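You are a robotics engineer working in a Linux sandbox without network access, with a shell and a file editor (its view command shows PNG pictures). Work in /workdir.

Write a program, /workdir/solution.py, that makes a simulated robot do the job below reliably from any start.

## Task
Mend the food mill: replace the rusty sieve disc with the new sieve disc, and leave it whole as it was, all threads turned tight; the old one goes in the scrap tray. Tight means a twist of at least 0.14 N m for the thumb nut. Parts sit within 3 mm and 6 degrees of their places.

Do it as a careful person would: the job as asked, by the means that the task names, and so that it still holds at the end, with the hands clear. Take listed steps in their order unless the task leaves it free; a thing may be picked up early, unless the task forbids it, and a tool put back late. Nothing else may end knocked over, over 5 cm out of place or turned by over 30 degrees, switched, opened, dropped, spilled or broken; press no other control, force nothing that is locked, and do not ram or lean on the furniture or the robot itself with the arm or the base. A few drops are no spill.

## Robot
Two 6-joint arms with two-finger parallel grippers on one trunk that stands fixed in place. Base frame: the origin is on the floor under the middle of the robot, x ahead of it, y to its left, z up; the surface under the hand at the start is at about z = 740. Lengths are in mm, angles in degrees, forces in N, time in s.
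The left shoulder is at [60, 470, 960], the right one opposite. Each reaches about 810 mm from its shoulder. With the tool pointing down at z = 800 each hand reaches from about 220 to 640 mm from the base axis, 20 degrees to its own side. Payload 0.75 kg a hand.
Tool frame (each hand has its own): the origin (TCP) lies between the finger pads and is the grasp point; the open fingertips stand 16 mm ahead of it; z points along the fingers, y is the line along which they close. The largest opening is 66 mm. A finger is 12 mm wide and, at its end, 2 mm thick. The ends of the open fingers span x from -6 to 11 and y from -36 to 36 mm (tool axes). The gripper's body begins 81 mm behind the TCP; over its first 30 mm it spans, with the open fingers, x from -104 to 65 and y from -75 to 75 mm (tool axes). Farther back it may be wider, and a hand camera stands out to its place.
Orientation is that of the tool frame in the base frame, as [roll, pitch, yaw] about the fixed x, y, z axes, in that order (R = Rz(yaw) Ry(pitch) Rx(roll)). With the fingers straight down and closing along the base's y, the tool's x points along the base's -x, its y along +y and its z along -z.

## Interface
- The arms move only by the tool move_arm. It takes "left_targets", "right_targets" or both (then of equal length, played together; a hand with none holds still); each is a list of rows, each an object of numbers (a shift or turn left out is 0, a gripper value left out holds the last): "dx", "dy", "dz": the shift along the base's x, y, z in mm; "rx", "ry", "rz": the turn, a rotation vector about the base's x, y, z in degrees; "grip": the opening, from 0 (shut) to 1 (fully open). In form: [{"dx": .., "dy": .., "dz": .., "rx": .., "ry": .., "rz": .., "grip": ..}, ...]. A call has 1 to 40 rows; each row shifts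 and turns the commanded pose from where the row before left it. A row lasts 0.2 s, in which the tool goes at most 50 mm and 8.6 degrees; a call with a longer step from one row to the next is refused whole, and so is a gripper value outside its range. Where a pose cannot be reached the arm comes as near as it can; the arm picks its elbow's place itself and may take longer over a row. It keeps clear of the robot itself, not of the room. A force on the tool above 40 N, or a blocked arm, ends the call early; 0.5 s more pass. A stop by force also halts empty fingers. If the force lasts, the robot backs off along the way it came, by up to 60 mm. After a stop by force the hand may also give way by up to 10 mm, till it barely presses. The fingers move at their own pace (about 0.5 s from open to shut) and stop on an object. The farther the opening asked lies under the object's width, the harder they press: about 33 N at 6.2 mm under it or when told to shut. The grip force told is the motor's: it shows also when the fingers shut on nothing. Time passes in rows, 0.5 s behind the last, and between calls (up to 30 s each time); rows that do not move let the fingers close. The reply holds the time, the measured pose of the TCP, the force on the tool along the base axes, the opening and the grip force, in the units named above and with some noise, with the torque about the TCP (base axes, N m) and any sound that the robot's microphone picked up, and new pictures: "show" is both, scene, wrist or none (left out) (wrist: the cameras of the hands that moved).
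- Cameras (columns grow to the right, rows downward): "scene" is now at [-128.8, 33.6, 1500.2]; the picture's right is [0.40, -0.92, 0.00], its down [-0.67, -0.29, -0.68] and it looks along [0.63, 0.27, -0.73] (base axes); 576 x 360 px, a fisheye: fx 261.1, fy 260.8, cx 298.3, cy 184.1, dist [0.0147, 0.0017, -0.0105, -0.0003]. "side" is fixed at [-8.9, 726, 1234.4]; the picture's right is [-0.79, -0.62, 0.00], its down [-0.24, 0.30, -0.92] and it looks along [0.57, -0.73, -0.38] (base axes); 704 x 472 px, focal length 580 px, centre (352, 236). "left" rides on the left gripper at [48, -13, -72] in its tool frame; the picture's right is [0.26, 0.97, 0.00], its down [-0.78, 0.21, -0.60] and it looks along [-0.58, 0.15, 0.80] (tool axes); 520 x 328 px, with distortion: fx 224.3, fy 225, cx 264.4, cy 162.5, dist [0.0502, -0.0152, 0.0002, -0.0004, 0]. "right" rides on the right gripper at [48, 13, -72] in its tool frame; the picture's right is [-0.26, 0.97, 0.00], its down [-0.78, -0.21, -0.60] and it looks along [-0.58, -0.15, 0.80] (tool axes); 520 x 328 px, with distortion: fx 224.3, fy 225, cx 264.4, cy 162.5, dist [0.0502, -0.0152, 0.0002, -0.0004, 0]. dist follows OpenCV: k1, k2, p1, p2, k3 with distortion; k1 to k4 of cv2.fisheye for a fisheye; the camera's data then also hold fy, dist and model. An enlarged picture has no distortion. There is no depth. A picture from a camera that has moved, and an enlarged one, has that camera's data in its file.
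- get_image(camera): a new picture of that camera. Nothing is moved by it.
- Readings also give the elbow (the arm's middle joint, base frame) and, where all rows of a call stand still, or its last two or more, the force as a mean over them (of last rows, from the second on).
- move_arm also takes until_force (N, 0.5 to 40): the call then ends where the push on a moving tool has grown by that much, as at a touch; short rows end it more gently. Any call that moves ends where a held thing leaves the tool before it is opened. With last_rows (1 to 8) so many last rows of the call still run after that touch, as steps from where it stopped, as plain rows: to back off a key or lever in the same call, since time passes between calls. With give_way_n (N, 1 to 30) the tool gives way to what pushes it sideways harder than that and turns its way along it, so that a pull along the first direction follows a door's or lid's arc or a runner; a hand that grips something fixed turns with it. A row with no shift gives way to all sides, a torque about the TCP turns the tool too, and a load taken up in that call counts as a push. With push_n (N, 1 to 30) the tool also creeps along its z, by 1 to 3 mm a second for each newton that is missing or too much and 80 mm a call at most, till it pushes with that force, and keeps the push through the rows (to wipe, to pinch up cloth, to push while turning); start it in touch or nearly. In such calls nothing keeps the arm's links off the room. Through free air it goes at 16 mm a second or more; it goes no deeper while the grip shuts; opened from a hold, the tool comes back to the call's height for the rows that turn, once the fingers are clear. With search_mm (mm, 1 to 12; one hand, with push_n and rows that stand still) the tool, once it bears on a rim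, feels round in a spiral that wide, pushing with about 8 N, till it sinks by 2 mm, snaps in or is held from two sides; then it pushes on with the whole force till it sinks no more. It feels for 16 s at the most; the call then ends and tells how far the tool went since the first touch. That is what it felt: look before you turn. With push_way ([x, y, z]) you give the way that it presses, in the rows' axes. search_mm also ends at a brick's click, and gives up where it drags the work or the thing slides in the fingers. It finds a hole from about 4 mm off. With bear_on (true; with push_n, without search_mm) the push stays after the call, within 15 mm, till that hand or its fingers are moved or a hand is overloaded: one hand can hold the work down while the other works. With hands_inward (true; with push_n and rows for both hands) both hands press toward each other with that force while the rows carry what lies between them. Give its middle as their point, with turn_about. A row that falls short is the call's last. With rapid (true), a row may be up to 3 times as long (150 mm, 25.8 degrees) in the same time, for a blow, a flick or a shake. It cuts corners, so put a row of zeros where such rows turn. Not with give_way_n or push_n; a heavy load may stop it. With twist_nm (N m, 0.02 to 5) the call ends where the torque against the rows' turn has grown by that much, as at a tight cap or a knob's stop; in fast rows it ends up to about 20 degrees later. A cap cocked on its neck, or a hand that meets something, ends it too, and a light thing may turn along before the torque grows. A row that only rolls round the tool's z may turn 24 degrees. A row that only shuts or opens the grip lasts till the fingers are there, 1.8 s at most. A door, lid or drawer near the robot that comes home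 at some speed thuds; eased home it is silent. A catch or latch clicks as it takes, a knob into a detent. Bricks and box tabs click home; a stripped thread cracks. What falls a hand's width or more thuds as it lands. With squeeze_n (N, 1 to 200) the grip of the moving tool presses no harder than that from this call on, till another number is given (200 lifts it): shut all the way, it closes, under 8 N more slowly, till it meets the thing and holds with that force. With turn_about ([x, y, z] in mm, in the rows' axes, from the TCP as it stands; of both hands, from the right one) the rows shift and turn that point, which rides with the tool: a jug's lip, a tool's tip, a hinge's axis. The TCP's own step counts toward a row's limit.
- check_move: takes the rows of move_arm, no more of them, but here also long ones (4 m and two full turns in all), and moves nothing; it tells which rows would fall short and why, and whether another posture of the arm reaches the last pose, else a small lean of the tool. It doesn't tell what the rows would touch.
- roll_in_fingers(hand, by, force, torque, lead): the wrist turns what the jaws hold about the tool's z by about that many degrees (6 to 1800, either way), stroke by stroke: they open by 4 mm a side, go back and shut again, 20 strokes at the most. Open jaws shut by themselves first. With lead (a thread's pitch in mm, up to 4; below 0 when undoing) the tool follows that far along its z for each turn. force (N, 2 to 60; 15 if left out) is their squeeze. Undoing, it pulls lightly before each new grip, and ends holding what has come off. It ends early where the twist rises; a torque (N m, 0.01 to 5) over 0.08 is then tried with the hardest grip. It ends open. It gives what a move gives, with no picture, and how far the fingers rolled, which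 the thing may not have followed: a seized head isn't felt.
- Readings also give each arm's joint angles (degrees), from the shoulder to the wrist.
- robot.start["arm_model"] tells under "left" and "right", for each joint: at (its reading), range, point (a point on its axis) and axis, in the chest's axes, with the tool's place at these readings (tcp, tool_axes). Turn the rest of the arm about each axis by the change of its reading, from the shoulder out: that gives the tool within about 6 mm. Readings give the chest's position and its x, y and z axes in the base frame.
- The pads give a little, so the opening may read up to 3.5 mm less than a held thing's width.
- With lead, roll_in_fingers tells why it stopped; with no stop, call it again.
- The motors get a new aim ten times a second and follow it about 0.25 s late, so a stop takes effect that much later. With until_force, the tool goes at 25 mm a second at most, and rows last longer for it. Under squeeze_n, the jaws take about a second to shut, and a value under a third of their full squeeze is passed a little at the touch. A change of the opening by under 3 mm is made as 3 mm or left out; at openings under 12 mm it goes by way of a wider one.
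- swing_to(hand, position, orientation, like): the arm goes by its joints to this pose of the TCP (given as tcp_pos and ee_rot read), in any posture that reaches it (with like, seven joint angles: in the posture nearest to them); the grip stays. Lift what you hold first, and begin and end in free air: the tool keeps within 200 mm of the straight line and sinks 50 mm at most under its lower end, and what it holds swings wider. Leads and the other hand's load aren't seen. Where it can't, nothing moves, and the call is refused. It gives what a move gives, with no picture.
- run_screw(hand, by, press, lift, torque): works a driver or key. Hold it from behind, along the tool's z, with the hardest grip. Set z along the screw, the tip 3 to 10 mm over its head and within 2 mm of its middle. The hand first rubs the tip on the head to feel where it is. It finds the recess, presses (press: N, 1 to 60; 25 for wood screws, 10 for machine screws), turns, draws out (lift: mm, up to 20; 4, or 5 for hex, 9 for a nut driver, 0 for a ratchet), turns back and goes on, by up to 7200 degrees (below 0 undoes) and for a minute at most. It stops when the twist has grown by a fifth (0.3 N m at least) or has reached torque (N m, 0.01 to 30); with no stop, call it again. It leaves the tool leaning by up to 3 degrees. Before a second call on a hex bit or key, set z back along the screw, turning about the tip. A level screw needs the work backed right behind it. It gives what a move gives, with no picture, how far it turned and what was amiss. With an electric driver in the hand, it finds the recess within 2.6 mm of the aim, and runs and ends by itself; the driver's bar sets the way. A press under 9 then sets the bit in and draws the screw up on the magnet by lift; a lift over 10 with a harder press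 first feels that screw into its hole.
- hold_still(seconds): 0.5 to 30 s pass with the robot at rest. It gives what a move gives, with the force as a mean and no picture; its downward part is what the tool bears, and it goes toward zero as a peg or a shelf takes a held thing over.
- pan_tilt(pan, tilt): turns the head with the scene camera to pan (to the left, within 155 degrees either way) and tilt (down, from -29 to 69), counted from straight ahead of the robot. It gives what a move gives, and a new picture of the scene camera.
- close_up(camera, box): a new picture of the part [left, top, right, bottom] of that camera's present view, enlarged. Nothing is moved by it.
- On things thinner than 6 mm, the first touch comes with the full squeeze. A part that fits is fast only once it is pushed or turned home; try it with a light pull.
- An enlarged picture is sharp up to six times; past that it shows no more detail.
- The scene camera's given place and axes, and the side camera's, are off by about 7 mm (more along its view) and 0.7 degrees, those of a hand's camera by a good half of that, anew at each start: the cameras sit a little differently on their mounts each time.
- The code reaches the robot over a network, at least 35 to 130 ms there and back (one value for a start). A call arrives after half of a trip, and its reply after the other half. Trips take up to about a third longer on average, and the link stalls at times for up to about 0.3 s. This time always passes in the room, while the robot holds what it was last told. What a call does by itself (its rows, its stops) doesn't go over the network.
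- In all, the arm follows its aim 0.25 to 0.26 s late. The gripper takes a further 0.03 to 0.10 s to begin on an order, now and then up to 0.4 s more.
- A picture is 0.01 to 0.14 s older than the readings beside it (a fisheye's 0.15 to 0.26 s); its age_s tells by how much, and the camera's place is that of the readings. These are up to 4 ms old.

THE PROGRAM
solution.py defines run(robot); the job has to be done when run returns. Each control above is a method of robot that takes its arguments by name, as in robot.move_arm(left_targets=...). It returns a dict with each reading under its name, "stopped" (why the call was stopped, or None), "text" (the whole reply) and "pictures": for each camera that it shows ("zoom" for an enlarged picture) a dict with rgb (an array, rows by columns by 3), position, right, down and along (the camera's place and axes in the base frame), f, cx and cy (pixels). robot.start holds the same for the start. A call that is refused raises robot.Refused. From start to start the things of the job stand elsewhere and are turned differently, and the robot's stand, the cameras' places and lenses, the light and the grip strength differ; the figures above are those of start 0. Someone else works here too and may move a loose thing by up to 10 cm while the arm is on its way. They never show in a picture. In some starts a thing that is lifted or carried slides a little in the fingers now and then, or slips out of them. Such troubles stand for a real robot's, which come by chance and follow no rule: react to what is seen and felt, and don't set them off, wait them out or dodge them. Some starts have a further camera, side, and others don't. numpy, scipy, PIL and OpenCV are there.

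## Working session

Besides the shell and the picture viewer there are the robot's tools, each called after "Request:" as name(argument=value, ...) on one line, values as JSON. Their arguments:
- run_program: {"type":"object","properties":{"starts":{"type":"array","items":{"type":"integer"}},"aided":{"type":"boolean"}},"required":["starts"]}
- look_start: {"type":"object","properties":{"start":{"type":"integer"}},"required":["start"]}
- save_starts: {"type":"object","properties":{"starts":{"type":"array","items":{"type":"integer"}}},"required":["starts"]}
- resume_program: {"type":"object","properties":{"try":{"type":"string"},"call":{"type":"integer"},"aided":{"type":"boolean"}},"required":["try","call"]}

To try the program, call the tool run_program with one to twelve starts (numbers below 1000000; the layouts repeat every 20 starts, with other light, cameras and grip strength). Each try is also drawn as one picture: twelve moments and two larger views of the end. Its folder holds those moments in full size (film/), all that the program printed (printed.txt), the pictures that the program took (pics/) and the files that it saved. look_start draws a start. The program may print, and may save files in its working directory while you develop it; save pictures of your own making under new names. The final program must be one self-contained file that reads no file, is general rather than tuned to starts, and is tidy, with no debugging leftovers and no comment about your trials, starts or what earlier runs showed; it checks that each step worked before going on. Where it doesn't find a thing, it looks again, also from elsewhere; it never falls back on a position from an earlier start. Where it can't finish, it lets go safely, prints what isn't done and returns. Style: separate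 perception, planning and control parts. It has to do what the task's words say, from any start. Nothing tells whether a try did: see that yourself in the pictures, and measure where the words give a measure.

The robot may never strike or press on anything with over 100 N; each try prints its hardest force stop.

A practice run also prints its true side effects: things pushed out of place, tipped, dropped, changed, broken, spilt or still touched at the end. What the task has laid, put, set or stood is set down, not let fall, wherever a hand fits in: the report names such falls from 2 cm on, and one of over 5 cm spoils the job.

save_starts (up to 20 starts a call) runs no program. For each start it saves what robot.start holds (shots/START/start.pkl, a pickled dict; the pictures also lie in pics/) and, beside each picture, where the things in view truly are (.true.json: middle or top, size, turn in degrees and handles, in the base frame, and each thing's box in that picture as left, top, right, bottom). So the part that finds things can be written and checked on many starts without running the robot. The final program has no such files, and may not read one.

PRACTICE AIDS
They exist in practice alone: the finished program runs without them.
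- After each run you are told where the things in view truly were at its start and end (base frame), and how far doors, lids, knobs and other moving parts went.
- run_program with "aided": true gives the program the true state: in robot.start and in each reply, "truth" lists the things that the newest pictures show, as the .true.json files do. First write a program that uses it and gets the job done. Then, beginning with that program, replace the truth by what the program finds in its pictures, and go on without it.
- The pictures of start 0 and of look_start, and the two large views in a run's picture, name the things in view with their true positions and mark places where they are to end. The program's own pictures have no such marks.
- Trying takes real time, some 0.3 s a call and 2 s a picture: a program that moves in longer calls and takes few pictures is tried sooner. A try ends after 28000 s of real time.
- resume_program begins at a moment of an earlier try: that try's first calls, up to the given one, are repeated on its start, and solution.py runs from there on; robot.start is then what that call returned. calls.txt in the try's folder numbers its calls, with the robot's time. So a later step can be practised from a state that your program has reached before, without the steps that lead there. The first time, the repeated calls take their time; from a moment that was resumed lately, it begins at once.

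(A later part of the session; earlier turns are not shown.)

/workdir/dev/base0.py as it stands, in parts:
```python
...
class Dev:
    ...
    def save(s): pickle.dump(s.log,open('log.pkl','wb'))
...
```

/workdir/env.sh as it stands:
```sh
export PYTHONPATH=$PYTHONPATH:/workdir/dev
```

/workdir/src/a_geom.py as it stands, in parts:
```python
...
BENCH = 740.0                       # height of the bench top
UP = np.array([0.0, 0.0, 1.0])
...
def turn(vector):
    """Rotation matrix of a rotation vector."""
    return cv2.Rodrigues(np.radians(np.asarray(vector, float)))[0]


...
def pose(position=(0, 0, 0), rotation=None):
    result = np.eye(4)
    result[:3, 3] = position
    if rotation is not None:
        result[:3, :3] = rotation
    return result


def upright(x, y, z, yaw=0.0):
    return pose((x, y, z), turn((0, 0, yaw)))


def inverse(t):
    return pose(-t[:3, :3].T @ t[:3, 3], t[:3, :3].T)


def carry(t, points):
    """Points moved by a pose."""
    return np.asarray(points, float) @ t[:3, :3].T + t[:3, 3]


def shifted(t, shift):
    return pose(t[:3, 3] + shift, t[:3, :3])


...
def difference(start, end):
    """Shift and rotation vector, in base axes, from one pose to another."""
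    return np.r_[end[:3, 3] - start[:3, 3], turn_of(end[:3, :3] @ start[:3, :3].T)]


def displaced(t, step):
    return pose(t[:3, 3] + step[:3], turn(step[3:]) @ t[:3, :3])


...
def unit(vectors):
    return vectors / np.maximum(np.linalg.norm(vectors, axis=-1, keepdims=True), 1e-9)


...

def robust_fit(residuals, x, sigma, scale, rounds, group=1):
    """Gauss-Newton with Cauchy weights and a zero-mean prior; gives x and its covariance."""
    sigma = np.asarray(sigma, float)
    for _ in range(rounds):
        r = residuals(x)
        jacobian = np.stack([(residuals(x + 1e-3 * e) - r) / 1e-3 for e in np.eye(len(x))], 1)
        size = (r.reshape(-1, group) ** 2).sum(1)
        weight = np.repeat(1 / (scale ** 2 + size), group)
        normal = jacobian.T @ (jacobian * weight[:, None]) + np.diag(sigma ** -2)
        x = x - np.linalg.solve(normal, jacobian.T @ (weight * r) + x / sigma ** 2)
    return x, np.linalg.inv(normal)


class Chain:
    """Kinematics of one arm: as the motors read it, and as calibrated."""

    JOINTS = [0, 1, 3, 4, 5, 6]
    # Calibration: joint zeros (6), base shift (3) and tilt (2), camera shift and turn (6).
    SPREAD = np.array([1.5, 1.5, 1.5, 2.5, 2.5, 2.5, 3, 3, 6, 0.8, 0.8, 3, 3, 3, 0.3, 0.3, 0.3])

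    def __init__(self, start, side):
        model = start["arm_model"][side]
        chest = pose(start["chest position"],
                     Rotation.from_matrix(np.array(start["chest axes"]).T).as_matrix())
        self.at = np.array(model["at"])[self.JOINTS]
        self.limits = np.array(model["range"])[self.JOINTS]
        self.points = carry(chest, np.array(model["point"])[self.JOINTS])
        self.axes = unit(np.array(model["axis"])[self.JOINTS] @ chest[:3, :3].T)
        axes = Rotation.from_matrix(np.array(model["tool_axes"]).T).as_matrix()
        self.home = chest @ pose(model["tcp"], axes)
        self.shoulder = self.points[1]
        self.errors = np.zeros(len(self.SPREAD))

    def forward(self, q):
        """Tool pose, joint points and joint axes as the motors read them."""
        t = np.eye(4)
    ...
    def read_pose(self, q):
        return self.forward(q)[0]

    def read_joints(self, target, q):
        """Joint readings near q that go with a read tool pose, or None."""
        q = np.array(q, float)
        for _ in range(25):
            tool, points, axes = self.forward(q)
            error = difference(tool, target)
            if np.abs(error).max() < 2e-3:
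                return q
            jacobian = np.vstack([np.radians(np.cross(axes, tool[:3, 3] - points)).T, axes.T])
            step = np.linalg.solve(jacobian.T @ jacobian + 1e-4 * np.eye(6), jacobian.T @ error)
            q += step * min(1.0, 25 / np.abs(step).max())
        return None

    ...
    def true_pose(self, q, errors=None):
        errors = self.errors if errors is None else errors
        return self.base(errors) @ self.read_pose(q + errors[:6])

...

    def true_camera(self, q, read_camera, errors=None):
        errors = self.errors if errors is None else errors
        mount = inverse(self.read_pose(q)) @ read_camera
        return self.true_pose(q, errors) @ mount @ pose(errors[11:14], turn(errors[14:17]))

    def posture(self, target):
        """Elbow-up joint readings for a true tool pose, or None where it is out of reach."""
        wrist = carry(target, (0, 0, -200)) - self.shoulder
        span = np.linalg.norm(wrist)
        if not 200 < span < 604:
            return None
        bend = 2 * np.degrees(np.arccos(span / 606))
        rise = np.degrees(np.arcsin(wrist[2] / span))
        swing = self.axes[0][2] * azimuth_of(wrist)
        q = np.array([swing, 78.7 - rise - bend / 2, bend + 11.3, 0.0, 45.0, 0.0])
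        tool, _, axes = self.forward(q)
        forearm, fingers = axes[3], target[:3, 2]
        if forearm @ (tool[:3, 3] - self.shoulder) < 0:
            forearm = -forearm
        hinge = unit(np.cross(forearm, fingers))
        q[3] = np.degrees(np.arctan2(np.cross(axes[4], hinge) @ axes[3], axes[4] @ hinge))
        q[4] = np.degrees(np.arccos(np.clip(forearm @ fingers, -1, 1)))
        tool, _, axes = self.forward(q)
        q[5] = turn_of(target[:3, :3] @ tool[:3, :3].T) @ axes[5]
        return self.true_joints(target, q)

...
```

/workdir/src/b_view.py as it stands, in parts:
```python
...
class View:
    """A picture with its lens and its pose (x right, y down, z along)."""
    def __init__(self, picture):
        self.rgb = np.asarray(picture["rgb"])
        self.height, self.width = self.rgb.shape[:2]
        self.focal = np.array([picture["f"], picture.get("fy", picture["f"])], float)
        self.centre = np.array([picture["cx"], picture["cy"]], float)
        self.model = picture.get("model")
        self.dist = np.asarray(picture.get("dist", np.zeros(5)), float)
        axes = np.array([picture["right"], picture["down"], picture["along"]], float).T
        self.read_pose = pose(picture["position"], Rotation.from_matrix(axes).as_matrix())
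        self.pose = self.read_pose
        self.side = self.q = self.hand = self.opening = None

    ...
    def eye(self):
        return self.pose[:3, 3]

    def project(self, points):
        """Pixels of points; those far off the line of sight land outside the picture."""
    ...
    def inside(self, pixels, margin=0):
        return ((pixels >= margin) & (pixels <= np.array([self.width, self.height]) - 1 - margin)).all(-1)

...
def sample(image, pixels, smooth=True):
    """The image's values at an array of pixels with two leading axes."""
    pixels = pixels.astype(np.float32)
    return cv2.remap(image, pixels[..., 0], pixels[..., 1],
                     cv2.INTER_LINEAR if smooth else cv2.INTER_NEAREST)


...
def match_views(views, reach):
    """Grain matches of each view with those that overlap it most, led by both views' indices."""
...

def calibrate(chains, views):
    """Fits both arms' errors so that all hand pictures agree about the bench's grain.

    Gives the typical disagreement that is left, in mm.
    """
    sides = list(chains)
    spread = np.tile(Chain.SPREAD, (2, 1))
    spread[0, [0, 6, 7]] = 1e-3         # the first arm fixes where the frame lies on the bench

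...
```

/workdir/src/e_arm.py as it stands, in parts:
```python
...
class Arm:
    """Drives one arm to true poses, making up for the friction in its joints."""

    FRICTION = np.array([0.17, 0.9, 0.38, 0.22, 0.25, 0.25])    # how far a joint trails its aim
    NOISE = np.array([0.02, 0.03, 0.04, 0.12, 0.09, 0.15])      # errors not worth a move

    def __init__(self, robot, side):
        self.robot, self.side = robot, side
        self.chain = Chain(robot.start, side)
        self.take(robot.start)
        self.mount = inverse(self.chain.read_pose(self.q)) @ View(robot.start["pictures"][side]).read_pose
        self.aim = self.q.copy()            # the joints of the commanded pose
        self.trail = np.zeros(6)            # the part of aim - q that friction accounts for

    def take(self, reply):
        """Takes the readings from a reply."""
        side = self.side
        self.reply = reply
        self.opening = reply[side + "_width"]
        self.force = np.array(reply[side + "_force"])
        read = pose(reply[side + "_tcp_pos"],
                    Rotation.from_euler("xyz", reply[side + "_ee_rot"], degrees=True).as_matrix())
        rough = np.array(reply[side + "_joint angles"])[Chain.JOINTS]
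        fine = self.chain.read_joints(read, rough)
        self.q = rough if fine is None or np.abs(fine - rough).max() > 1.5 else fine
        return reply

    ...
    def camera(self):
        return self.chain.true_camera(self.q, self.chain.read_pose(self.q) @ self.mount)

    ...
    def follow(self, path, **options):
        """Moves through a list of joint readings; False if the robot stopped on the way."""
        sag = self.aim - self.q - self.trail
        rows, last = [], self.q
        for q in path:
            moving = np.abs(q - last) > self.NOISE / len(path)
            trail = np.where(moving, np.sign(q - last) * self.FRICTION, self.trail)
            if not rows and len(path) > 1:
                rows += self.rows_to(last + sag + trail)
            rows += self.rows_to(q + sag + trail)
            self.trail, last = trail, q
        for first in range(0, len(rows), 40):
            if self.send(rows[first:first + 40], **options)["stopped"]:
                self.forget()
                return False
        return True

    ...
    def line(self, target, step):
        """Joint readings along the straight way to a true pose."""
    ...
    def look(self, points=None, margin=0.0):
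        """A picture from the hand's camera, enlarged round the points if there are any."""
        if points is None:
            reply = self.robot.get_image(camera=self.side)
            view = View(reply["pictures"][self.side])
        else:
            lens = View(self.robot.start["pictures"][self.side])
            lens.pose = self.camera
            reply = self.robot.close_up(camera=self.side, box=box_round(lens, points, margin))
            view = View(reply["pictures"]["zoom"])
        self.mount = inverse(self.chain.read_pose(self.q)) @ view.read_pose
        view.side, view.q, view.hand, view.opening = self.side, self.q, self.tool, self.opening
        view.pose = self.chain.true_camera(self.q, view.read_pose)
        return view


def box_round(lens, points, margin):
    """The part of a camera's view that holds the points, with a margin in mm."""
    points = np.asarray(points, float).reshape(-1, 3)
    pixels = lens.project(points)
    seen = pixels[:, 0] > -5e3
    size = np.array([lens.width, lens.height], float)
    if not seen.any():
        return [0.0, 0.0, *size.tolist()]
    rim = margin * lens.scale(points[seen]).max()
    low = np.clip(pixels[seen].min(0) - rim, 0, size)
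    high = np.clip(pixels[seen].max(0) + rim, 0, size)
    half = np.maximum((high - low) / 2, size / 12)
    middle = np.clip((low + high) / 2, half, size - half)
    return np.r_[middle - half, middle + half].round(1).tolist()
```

```bash
cd /workdir; cat > /tmp/an.py <<'E'
import pickle,numpy as np,cv2,glob
im=np.full((4*260,6*260,3),255,'uint8'); row=0
for f in sorted(glob.glob('runs/00[78]*/o.pkl')):
  for rec,rec2 in pickle.load(open(f,'rb')):
    r=np.array(rec)
    for j in range(6):
        a=np.abs(r[:,0,j]).max(); m=r[:,2,j].mean()
        px=lambda x,y:(int(j*260+130+x/a*120),int(row*260+130-(y-m)/a*120))
        cv2.rectangle(im,(j*260,row*260),(j*260+259,row*260+259),(200,200,200))
        for k in range(1,len(r)):
            cv2.line(im,px(r[k-1,0,j],r[k-1,2,j]),px(r[k,0,j],r[k,2,j]),(0,0,0),1); cv2.circle(im,px(r[k,0,j],r[k,1,j]),2,(0,0,255),-1)
    row+=1
    if row==1:
        np.set_printoptions(precision=2,suppress=True)
        for t,a,q in rec2: print(t,a[1],q)
cv2.imwrite('/tmp/m.png',im)
E
python3 /tmp/an.py
```

```text
149.2 1.8 [0.25 0.62 0.85 1.51 2.08 0.24]
150.3 1.8 [0.31 0.67 1.01 1.53 2.08 0.25]
151.3 1.8 [ 0.24  0.67  1.07  1.75  2.1  -0.  ]
152.4 1.8 [0.3  0.69 1.06 1.62 2.16 0.16]
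156.0 1.8 [0.28 0.76 1.14 1.71 2.13 0.13]
159.5 1.8 [0.33 0.79 1.2  1.63 2.12 0.25]
160.6 -1.8 [-0.79 -0.93 -1.28 -0.64  0.83 -1.87]
161.6 -1.8 [-0.77 -0.97 -1.34 -0.79  0.65 -1.7 ]
162.7 -1.8 [-0.81 -1.01 -1.36 -0.67  0.63 -1.84]
163.7 -1.8 [-0.78 -1.02 -1.41 -0.72  0.69 -1.75]
167.3 -1.8 [-0.85 -1.14 -1.45 -0.68  0.64 -1.82]
170.8 -1.8 [-0.8  -1.24 -1.48 -0.7   0.52 -1.73]
171.6 0.0 [-0.48 -1.14 -0.63  0.16  1.3  -0.7 ]
172.7 0.0 [-0.39 -1.11 -0.56 -0.09  1.36 -0.42]
173.7 0.0 [-0.37 -1.12 -0.48 -0.06  1.28 -0.44]
174.8 0.0 [-0.39 -1.08 -0.5   0.02  1.4  -0.53]
178.3 0.0 [-0.4  -1.04 -0.36  0.15  1.37 -0.68]
181.9 0.0 [-0.27 -1.   -0.35 -0.19  1.44 -0.19]
182.6 1.8 [-0.03  0.39  0.9   1.51  2.29  0.1 ]
183.7 1.8 [0.03 0.55 0.99 1.62 2.5  0.41]
184.7 1.8 [0.06 0.63 0.88 1.5  2.73 0.65]
185.8 1.8 [0.06 0.63 0.9  1.51 2.7  0.65]
189.3 1.8 [0.09 0.67 0.93 1.47 2.74 0.6 ]
192.9 1.8 [0.08 0.71 0.98 1.57 2.79 0.5 ]
193.7 0.0 [-0.24  0.67  0.3   0.94  1.76 -0.61]
194.7 0.0 [-0.35  0.68  0.19  1.06  1.79 -0.81]
195.8 0.0 [-0.33  0.62  0.21  0.97  1.7  -0.7 ]
196.8 0.0 [-0.35  0.58  0.18  1.07  1.68 -0.8 ]
200.4 0.0 [-0.33  0.54  0.    1.01  1.67 -0.7 ]
203.9 0.0 [-0.36  0.46 -0.02  0.98  1.65 -0.78]
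```

View /tmp/m.png

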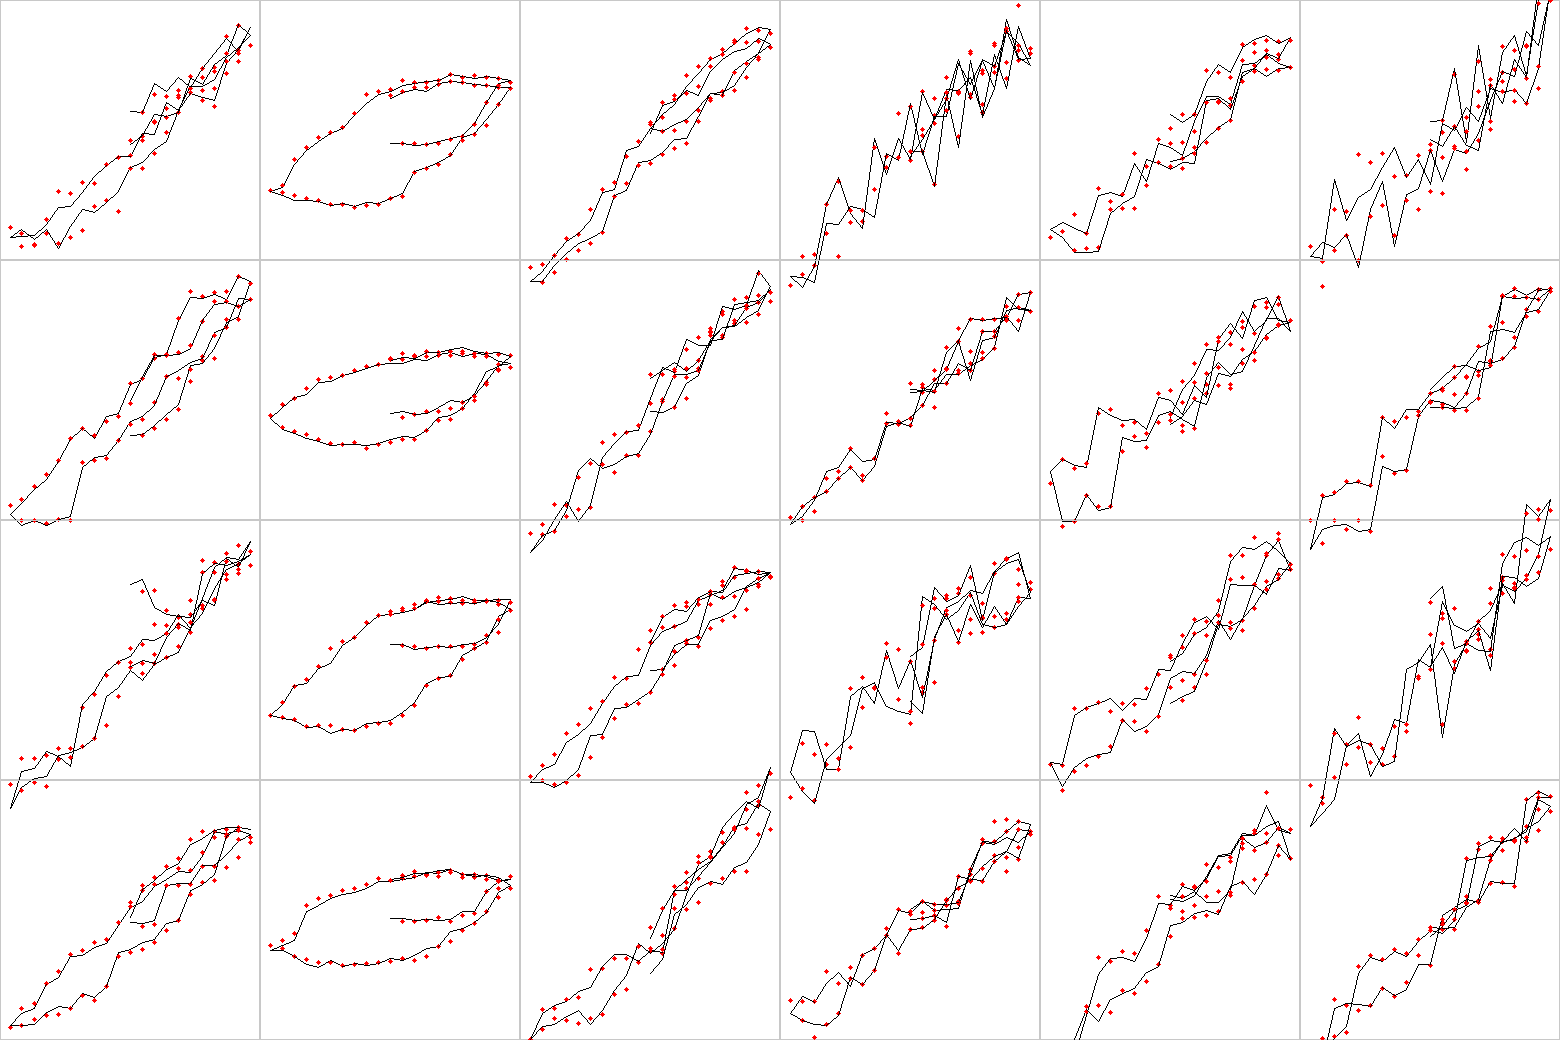

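```bash
cd /workdir; cat > /tmp/an.py <<'E'
import pickle,numpy as np,cv2
from PIL import Image
cv,mv,err=pickle.load(open('dev/views0.pkl','rb'))
print(len(mv),[v['rgb'].shape for v in mv][:4],[v['focal'][0] for v in mv])
idx=[0,1,2,3,8,9,12,13,14,15,16,17]
ims=[cv2.copyMakeBorder(mv[i]['rgb'],0,328-mv[i]['rgb'].shape[0],0,520-mv[i]['rgb'].shape[1],0) for i in idx]
Image.fromarray(np.vstack([np.hstack(ims[i*4:i*4+4]) for i in range(3)])).save('/tmp/m.png')
E
python3 /tmp/an.py
```

```text
18 [(327, 520, 3), (327, 520, 3), (327, 520, 3), (327, 520, 3)] [np.float64(462.2), np.float64(1020.0), np.float64(448.5), np.float64(978.9), np.float64(438.1), np.float64(935.3), np.float64(463.2), np.float64(1023.4), np.float64(440.6), np.float64(943.9), np.float64(419.2), np.float64(881.7), np.float64(419.0), np.float64(861.0), np.float64(503.3), np.float64(1155.3), np.float64(505.0), np.float64(1164.1)]
```

View /tmp/m.png

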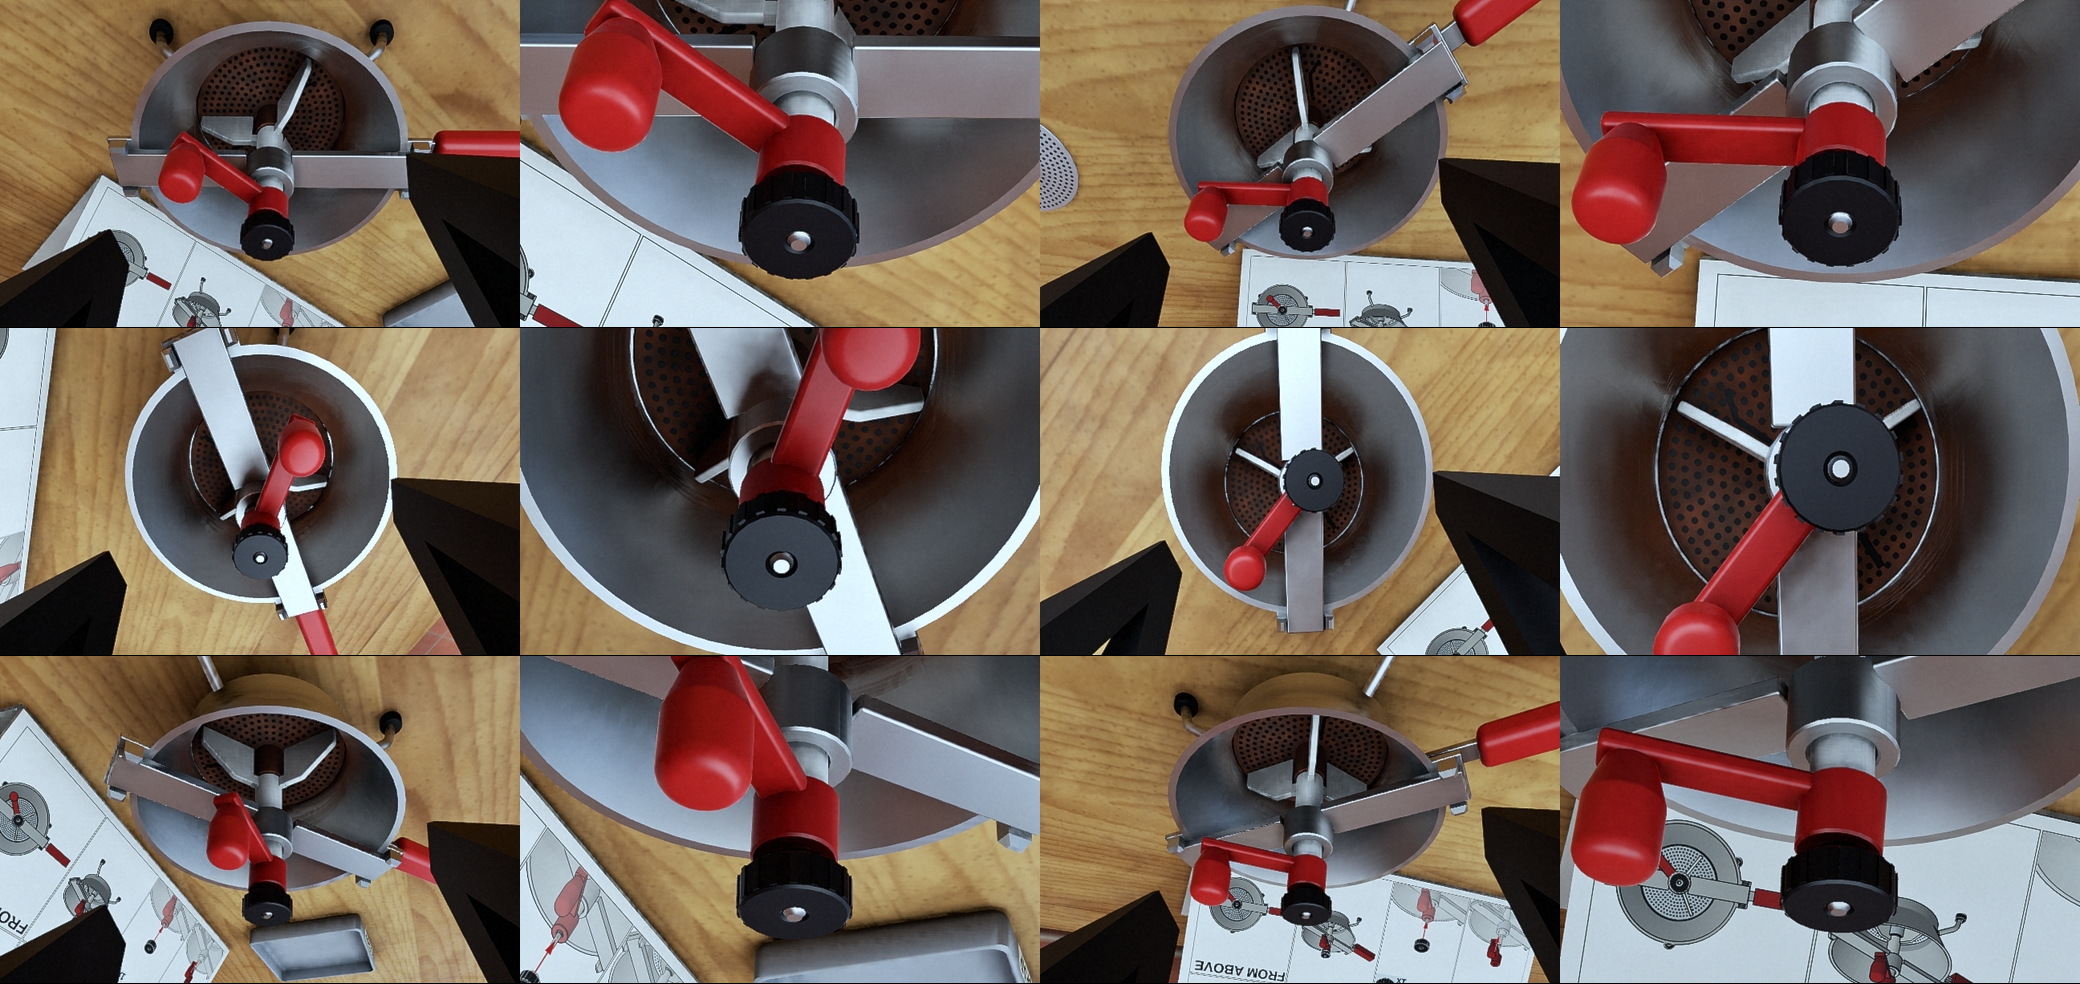

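```bash
cd /workdir; python3 - <<'E'
s=open('src/a_geom.py').read()
a=s.index("def robust_fit"); b=s.index("class Chain")
s=s[:a]+'''def cross_matrix(v):
    """For rows of vectors, the matrices that take the cross product with them."""
    return np.cross(v[:, None, :], -np.eye(3))


'''+s[b:]
s=s.replace('''        self.errors = np.zeros(len(self.SPREAD))
''','''        self.errors = np.zeros(len(self.SPREAD))
        self.read_mount = inverse(self.home) @ picture_pose(start["pictures"][side])
        self.camera_bias = np.zeros(3)      # of the pictures' positions against the readings
''')
s=s.replace('''    def read_joints(self''','''    def jacobian(self, q):
        """The read tool pose, and its shift and turn for a degree of each joint."""
        tool, points, axes = self.forward(q)
        return tool, np.vstack([np.radians(np.cross(axes, tool[:3, 3] - points)).T, axes.T])

    def fused(self, q, read):
        """Joint readings sharpened by the reading of the tool's pose."""
        tool, jacobian = self.jacobian(q)
        weight = np.array([0.1, 0.1, 0.1, 0.07, 0.07, 0.07]) ** -2
        normal = jacobian.T @ (weight[:, None] * jacobian) + np.eye(6) / 0.05 ** 2
        return q + np.linalg.solve(normal, jacobian.T @ (weight * difference(tool, read)))

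    def read_joints(self''')
s=s.replace('''            tool, points, axes = self.forward(q)
            error = difference(tool, target)
            if np.abs(error).max() < 2e-3:
                return q
            jacobian = np.vstack([np.radians(np.cross(axes, tool[:3, 3] - points)).T, axes.T])
''','''            tool, jacobian = self.jacobian(q)
            error = difference(tool, target)
            if np.abs(error).max() < 2e-3:
                return q
''')
a=s.index("    def true_camera"); b=s.index("    def posture")
s=s[:a]+'''    def mount(self, errors=None):
        """The camera's true pose in the tool frame."""
        errors = self.errors if errors is None else errors
        return self.read_mount @ pose(errors[11:14], turn(errors[14:17]))

    def true_camera(self, q, read_camera, errors=None):
        """Where the camera truly was for a picture taken at about these joint readings."""
        read_tool = shifted(read_camera, -self.camera_bias) @ inverse(self.read_mount)
        return self.true_pose(q, errors) @ inverse(self.read_pose(q)) @ read_tool @ self.mount(errors)

    def learn_read_mount(self, views):
        """Averages how the pictures' poses sit against the readings."""
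        tools = [self.read_pose(view.q) for view in views]
        terms = np.vstack([np.c_[tool[:3, :3], np.eye(3)] for tool in tools])
        gaps = np.concatenate([view.read_pose[:3, 3] - tool[:3, 3] for view, tool in zip(views, tools)])
        offsets = np.linalg.lstsq(terms, gaps, rcond=None)[0]
        axes = Rotation.from_matrix([tool[:3, :3].T @ view.read_pose[:3, :3]
                                     for view, tool in zip(views, tools)]).mean()
        self.read_mount, self.camera_bias = pose(offsets[:3], axes.as_matrix()), offsets[3:]

'''+s[b:]
s=s.replace('''def cross_matrix''','''def picture_pose(picture):
    axes = np.array([picture["right"], picture["down"], picture["along"]], float).T
    return pose(picture["position"], Rotation.from_matrix(axes).as_matrix())


def cross_matrix''')
s=s.replace("SPREAD = np.array([1.5, 1.5, 1.5, 2.5, 2.5, 2.5, 3, 3, 6, 0.8, 0.8, 3, 3, 3, 0.3, 0.3, 0.3])","SPREAD = np.array([1.5, 1.5, 1.5, 3, 3, 3, 3, 3, 10, 1, 1, 3, 3, 3, 0.3, 0.3, 0.3])")
open('src/a_geom.py','w').write(s)

s=open('src/b_view.py').read()
s=s.replace('''        axes = np.array([picture["right"], picture["down"], picture["along"]], float).T
        self.read_pose = pose(picture["position"], Rotation.from_matrix(axes).as_matrix())
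        self.pose = self.read_pose
''','''        self.pose = self.read_pose = picture_pose(picture)
''')
a=s.index("def calibrate")
s=s[:a]+'''def grain_equations(matches, cameras, scale):
    """Normal equations of the grain matches for a shift and turn of each camera, and the gaps."""
    spots, slopes, heights = [], [], 0
    index = matches[:, :2].astype(int)
    for column, rays in ((0, matches[:, 2:5]), (1, matches[:, 5:8])):
        t = cameras[index[:, column]]
        rays = np.einsum("nij,nj->ni", t[:, :3, :3], rays)
        height = t[:, 2, 3] - BENCH
        rays *= (-height / rays[:, 2])[:, None]
        flatten = np.concatenate([np.tile(np.eye(2), (len(rays), 1, 1)),
                                  -rays[:, :2, None] / rays[:, 2:, None]], 2)
        spots.append(t[:, :2, 3] + rays[:, :2])
        slopes.append(np.concatenate([flatten, -np.radians(flatten @ cross_matrix(rays))], 2))
        heights = heights + height
    weights = matches[:, 8:].reshape(-1, 2, 2) * (600 / heights)[:, None, None]
    gaps = np.einsum("nij,nj->ni", weights, spots[0] - spots[1])
    slopes = weights @ np.concatenate([slopes[0], -slopes[1]], 2)
    trust = 0.3 / (scale ** 2 + (gaps ** 2).sum(1))
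    normal, pull = np.zeros((6 * len(cameras),) * 2), np.zeros(6 * len(cameras))
    for pair in np.unique(index, axis=0):
        rows = (index == pair).all(1)
        columns = (6 * pair[:, None] + np.arange(6)).ravel()
        normal[np.ix_(columns, columns)] += np.einsum("n,nij,nik->jk", trust[rows], slopes[rows], slopes[rows])
        pull[columns] += np.einsum("n,nij,ni->j", trust[rows], slopes[rows], gaps[rows])
    return normal, pull, gaps


def calibrate(chains, views):
    """Fits both arms' errors so that all hand pictures agree about the bench's grain.

    Gives the typical disagreement that is left, in mm.
    """
    sides = list(chains)
    for side in sides:
        chains[side].learn_read_mount([view for view in views if view.side == side])
    spread = np.tile(Chain.SPREAD, (2, 1))
    spread[0, [0, 6, 7]] = 1e-3         # the first arm fixes where the frame lies on the bench
    count = spread.size
    spread = np.r_[spread.ravel(), np.tile([0.15, 0.15, 0.15, 0.04, 0.04, 0.04], len(views))]

    def cameras(x):
        errors = dict(zip(sides, x[:count].reshape(2, -1)))
        return np.array([displaced(chains[v.side].true_camera(v.q, v.read_pose, errors[v.side]), noise)
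                         for v, noise in zip(views, x[count:].reshape(-1, 6))])

    x = np.r_[np.concatenate([chains[side].errors for side in sides]), np.zeros(6 * len(views))]
    for reach, scale in ((28, 3.0), (12, 1.0), (4, 0.4)):
        for view, camera in zip(views, cameras(x)):
            view.pose = camera
        matches = match_views(views, reach)
        if len(matches) < 200:
            return np.inf
        here = cameras(x)
        effects = [np.concatenate([difference(*pair) for pair in zip(here, cameras(x + 0.01 * e))]) / 0.01
                   for e in np.eye(len(x))[:count]]
        effects = np.c_[np.array(effects).T, np.eye(6 * len(views))]
        for _ in range(5):
            normal, pull, gaps = grain_equations(matches, cameras(x), scale)
            x = x - np.linalg.solve(effects.T @ normal @ effects + np.diag(spread ** -2),
                                    effects.T @ pull + x / spread ** 2)
    for side, errors in zip(sides, x[:count].reshape(2, -1)):
        chains[side].errors = errors
    x[count:] = 0
    for view, camera in zip(views, cameras(x)):
        view.pose = camera
    return np.median(np.abs(grain_equations(matches, cameras(x), scale)[2]))
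'''
open('src/b_view.py','w').write(s)

s=open('src/e_arm.py').read()
s=s.replace('''        self.mount = inverse(self.chain.read_pose(self.q)) @ View(robot.start["pictures"][side]).read_pose
''','')
s=s.replace('''        rough = np.array(reply[side + "_joint angles"])[Chain.JOINTS]
        fine = self.chain.read_joints(read, rough)
        self.q = rough if fine is None or np.abs(fine - rough).max() > 1.5 else fine
''','''        self.q = self.chain.fused(np.array(reply[side + "_joint angles"])[Chain.JOINTS], read)
''')
s=s.replace("return self.chain.true_camera(self.q, self.chain.read_pose(self.q) @ self.mount)","return self.tool @ self.chain.mount()")
s=s.replace('''        self.mount = inverse(self.chain.read_pose(self.q)) @ view.read_pose
        view.side, view.q, view.hand, view.opening = self.side, self.q, self.tool, self.opening
        view.pose = self.chain.true_camera(self.q, view.read_pose)
''','''        view.side, view.q, view.opening = self.side, self.q, self.opening
        view.pose = self.chain.true_camera(self.q, view.read_pose)
        view.hand = view.pose @ inverse(self.chain.mount())
''')
s=s.replace("FRICTION = np.array([0.17, 0.9, 0.38, 0.22, 0.25, 0.25])","FRICTION = np.array([0.09, 0.9, 0.18, 0.06, 0.08, 0.06])")
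s=s.replace("NOISE = np.array([0.02, 0.03, 0.04, 0.12, 0.09, 0.15])","NOISE = np.array([0.02, 0.03, 0.04, 0.08, 0.08, 0.1])")
s=s.replace('''        for first in range(0, len(rows), 40):''','''        rows += [{}] * 2
        for first in range(0, len(rows), 40):''')
open('src/e_arm.py','w').write(s)
E
cat > dev/load.py <<'E'
import pickle,glob,time
for f in sorted(glob.glob('/workdir/src/*.py')): exec(open(f).read())
from PIL import Image
np.set_printoptions(precision=2,suppress=True,linewidth=200)
def mkview(d):
    v=View.__new__(View); v.__dict__.update(d); return v
def start(s): return pickle.load(open(f'/workdir/shots/{s%20}/start.pkl','rb'))
def sheet(ims,cols,name='/tmp/m.png'):
    h=max(i.shape[0] for i in ims); w=max(i.shape[1] for i in ims)
    ims=[cv2.copyMakeBorder(i,0,h-i.shape[0],0,w-i.shape[1],0) for i in ims]
    while len(ims)%cols: ims.append(ims[0]*0)
    Image.fromarray(np.vstack([np.hstack(ims[i:i+cols]) for i in range(0,len(ims),cols)])).save(name)
E
cat > /tmp/an.py <<'E'
from load import *
cv,mv,err=pickle.load(open('dev/views0.pkl','rb')); cv=[mkview(d) for d in cv]
st=start(0); ch={s:Chain(st,s) for s in('right','left')}
t=time.time(); print(calibrate(ch,cv),time.time()-t)
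for s in ch: print(ch[s].errors,ch[s].camera_bias,ch[s].read_mount[:3,3])
pickle.dump({s:(c.errors,c.read_mount,c.camera_bias) for s,c in ch.items()},open('dev/cal_s0.pkl','wb'))
log=pickle.load(open('/workdir/runs/005_start0/log.pkl','rb')); V=[]
c2={s:Chain(st,s) for s in('right','left')}
for t,r in log:
    if t[0]=='c' and r.get('pictures'):
        h=t[1:]; v=View(r['pictures'][h]); v.side=h
        v.q=c2[h].fused(np.array(r[h+'_joint angles'])[Chain.JOINTS],pose(r[h+'_tcp_pos'],Rotation.from_euler('xyz',r[h+'_ee_rot'],degrees=True).as_matrix())); V.append(v)
t=time.time(); print(calibrate(c2,V),time.time()-t)
for s in c2: print(c2[s].errors,c2[s].camera_bias,c2[s].read_mount[:3,3])
for s in ch:
    D=np.array([difference(c2[s].true_camera(v.q,v.read_pose),ch[s].true_camera(v.q,v.read_pose)) for v in V if v.side==s]); print(D.mean(0),D.std(0))
E
. env.sh; python3 /tmp/an.py
```

```text
0.1431945441090804 9.843008995056152
[-0.   -0.39 -0.13  1.64  0.23 -2.    0.   -0.   -0.05  0.09  0.45  2.67  4.46 -3.23 -0.32 -0.02 -0.08] [0.29 0.71 0.5 ] [ 48.32  12.82 -72.59]
[-0.07 -0.34 -0.16 -1.2   2.06  1.   -1.57  0.27 -0.22  0.25  0.39  3.34 -1.02  0.41  0.38 -0.05 -0.09] [-0.25  0.85  0.25] [ 48.32 -12.8  -72.33]
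0.14233727159510928 57.23862648010254
[-0.   -0.37 -0.22  1.63  0.29 -2.06  0.   -0.   -0.34  0.07  0.51  2.68  4.68 -3.82 -0.33 -0.04 -0.07] [0.21 0.67 0.7 ] [ 48.28  12.78 -72.35]
[-0.11 -0.37 -0.17 -1.18  2.06  1.03 -1.96  0.24 -0.59  0.23  0.43  3.26 -1.    0.27  0.38 -0.05 -0.06] [-0.2   0.8   0.13] [ 48.31 -12.75 -72.45]
[-0.37 -0.07 -0.12  0.03 -0.03 -0.04] [0.14 0.16 0.09 0.01 0.01 0.01]
[ 0.35 -0.26  0.07  0.05 -0.02 -0.06] [0.13 0.14 0.07 0.01 0.01 0.  ]
```

```bash
cd /workdir; cat > /tmp/an.py <<'E'
from load import *
cv,mv,err=pickle.load(open('dev/views0.pkl','rb')); mv=[mkview(d) for d in mv]
st=start(0); ch=Chain(st,'right'); ch.errors,ch.read_mount,ch.camera_bias=pickle.load(open('dev/cal_s0.pkl','rb'))['right']
for v in mv: v.pose=ch.true_camera(v.q,v.read_pose)
pickle.dump([v.__dict__ for v in mv],open('dev/mv0.pkl','wb'))
# polar unwrapping of the views about the spindle
from scipy.optimize import least_squares
tips={1:(279,241),3:(279,224),9:(261,239),13:(281,141),15:(277,257),17:(277,253)}
def refine(v,u):
    g=v.rgb.mean(2); y,x=np.mgrid[u[1]-12:u[1]+13,u[0]-12:u[0]+13]; w=np.clip(g[y,x]-70,0,40); return np.array([(w*x).sum(),(w*y).sum()])/w.sum()
obs={k:refine(mv[k],u) for k,u in tips.items()}
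s=least_squares(lambda p:np.concatenate([mv[k].project(p)-u for k,u in obs.items()]),[467,-83,900.]); print(s.x,s.fun)
c=s.x
ims=[]
for k,z in ((12,832),(12,775),(0,832),(8,832)):
    v=mv[k]; a=np.arange(-125,125,.3); X,Y=np.meshgrid(a,a); T=upright(c[0],c[1],z,-48)
    im=sample(v.rgb,v.project(carry(T,np.stack([X,-Y,0*X],-1))))
    for t in range(-120,121,10):
        for t2 in range(-120,121,10): cv2.circle(im,(int((t+125)/.3),int((t2+125)/.3)),1,(0,255,0) if t%50 and t2%50 else (0,0,255),-1)
    ims.append(im)
sheet(ims[:1]+ims[2:3],2)
E
. env.sh; python3 /tmp/an.py
```

```text
[463.78 -78.23 902.07] [-0.69  0.2  -0.27  0.35 -1.76 -1.71 -2.73 -2.79 -1.6   1.46  0.9  -0.48]
```

View /tmp/m.png

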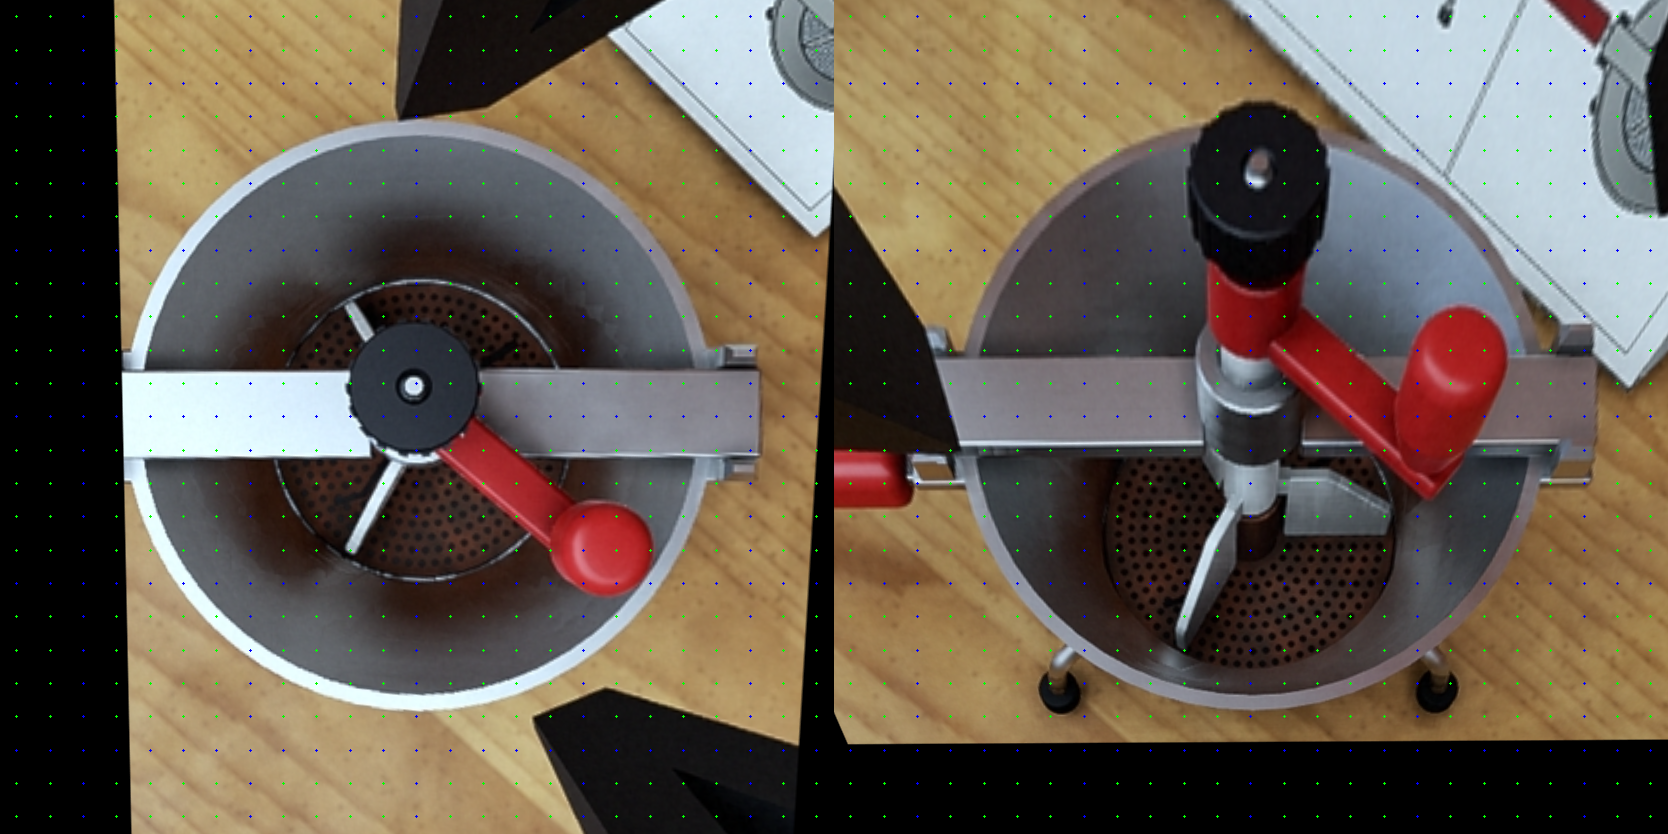

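```bash
cd /workdir; cat > /tmp/an.py <<'E'
from load import *
import json
def ld(n):
    d=json.load(open(f'runs/002_start0/pics/{n}.json')); d['rgb']=np.array(Image.open(f'runs/002_start0/pics/{n}.png').convert('RGB')); return View(d)
st=start(0)
for base,zs in ((View(st['pictures']['right']),['007_zoom','008_zoom']),(View(st['pictures']['side']),['001_zoom','006_zoom']),(ld('009_scene'),['010_zoom'])):
  for n in zs:
    z=ld(n); k=z.focal[0]/base.focal[0]
    y,x=np.mgrid[:z.height,:z.width]; rays=np.stack([(x-z.centre[0])/z.focal[0],(y-z.centre[1])/z.focal[1],np.ones(x.shape)],-1)
    u=base.project(carry(base.pose,rays*300)); w=cv2.remap(base.rgb,u[...,0].astype('f4'),u[...,1].astype('f4'),cv2.INTER_CUBIC)
    a=cv2.GaussianBlur(z.rgb.mean(2).astype('f4'),(0,0),k*.6); b=w.mean(2).astype('f4')
    M=np.eye(2,3,dtype='f4'); cc,M=cv2.findTransformECC(a,b,M,cv2.MOTION_TRANSLATION)
    print(n,'zoom %.2f'%k,M[:,2],'expected if corner origin',0.5-0.5*k,cc)
E
. env.sh; ls runs/002_start0/pics | tail -4; python3 /tmp/an.py
```

```text
009_scene.json
009_scene.png
010_zoom.json
010_zoom.png
007_zoom zoom 2.07 [-0.68 -0.06] expected if corner origin -0.533883192153366 0.9933650586163553
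008_zoom zoom 4.12 [-1.54 -0.87] expected if corner origin -1.5577351761034328 0.9959683118215199
001_zoom zoom 2.05 [-0.47 -0.38] expected if corner origin -0.5260389722365926 0.9886220880005534
006_zoom zoom 3.50 [-0.7  -0.76] expected if corner origin -1.2480600103466117 0.9607685608925581
010_zoom zoom 2.53 [-0.88 -1.42] expected if corner origin -0.7646495595557257 0.9826227512086451
```

```bash
cd /workdir; python3 - <<'E'
s=open('src/b_view.py').read()
s=s.replace('''np.array([picture["cx"], picture["cy"]], float)''','''np.array([picture["cx"], picture["cy"]], float) - 0.5''')
open('src/b_view.py','w').write(s)
s=open('src/e_arm.py').read()
s=s.replace("    pixels = lens.project(points)\n","    pixels = lens.project(points) + 0.5\n")
open('src/e_arm.py','w').write(s)
E
cat > /tmp/an.py <<'E'
from load import *
from scipy.optimize import least_squares
cv,mv,err=pickle.load(open('dev/views0.pkl','rb')); cv=[mkview(d) for d in cv]; mv=[mkview(d) for d in mv]
for v in cv+mv: v.centre=v.centre-.5
st=start(0); ch={s:Chain(st,s) for s in('right','left')}
print(calibrate(ch,cv))
cal={s:(c.errors.round(4).tolist(),c.read_mount.round(6).tolist(),c.camera_bias.round(3).tolist()) for s,c in ch.items()}
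open('dev/cal_s0.py','w').write('CAL=%r\n'%cal)
for v in mv: v.pose=ch['right'].true_camera(v.q,v.read_pose)
pickle.dump([v.__dict__ for v in mv],open('dev/mv0.pkl','wb'))
# fit circles: rim outer, inner, nut top
def fit(views,c,r,rng=1.5):
    x=np.r_[c,r]
    for it in range(4):
        obs=[]
        a=np.radians(np.arange(0,360,2.)); d=np.c_[np.cos(a),np.sin(a),0*a]
        for v in views:
            o=np.linspace(-rng,rng,41); P=x[:3]+d[:,None]*(x[3]+o)[None,:,None]; u=v.project(P)
            g=sample(cv2.GaussianBlur(v.rgb.astype('f4'),(0,0),.7),u); e=np.linalg.norm(np.gradient(g,axis=1),axis=2); k=e.argmax(1)
            ok=v.inside(u,2).all(1)&(k>1)&(k<39)&(e.max(1)>1.5)
            obs.append((v,d[ok],u[np.arange(len(k)),k][ok]))
        def res(x):
            R=[]
            for v,dd,u in obs:
                p=v.project(x[:3]+dd*x[3]); t=unit(v.project(x[:3]+dd*x[3]+np.cross(UP,dd)*.1)-p); R.append((t[:,0]*(u-p)[:,1]-t[:,1]*(u-p)[:,0])/v.scale(x[:3]))
            return np.concatenate(R)
        s=least_squares(res,x,loss='cauchy',f_scale=.15); x=s.x
    return x,np.median(np.abs(s.fun))
print(fit(mv[::2],[464.4,-78.3,832],88.2)); print(fit(mv[::2],[464.4,-78.3,832],84.3)); print(fit(mv[1::2],[464.4,-78.3,902],14.8,1))
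print(fit(mv[1::2],[464.4,-78.3,854],15.6,1)); print(fit(mv[1::2],[464.4,-78.3,854],11.5,1))
E
. env.sh; python3 /tmp/an.py
```

```text
0.13383642746174684
(array([464.4 , -78.72, 831.98,  88.43]), np.float64(0.23412486251929654))
(array([464.47, -78.73, 831.73,  83.82]), np.float64(0.23832421863361603))
(array([463.92, -78.73, 901.83,  14.87]), np.float64(0.25154519686334553))
(array([464.5 , -78.87, 853.42,  15.96]), np.float64(0.18126194399040596))
(array([464.75, -78.97, 854.03,  10.28]), np.float64(0.2302993744215545))
```

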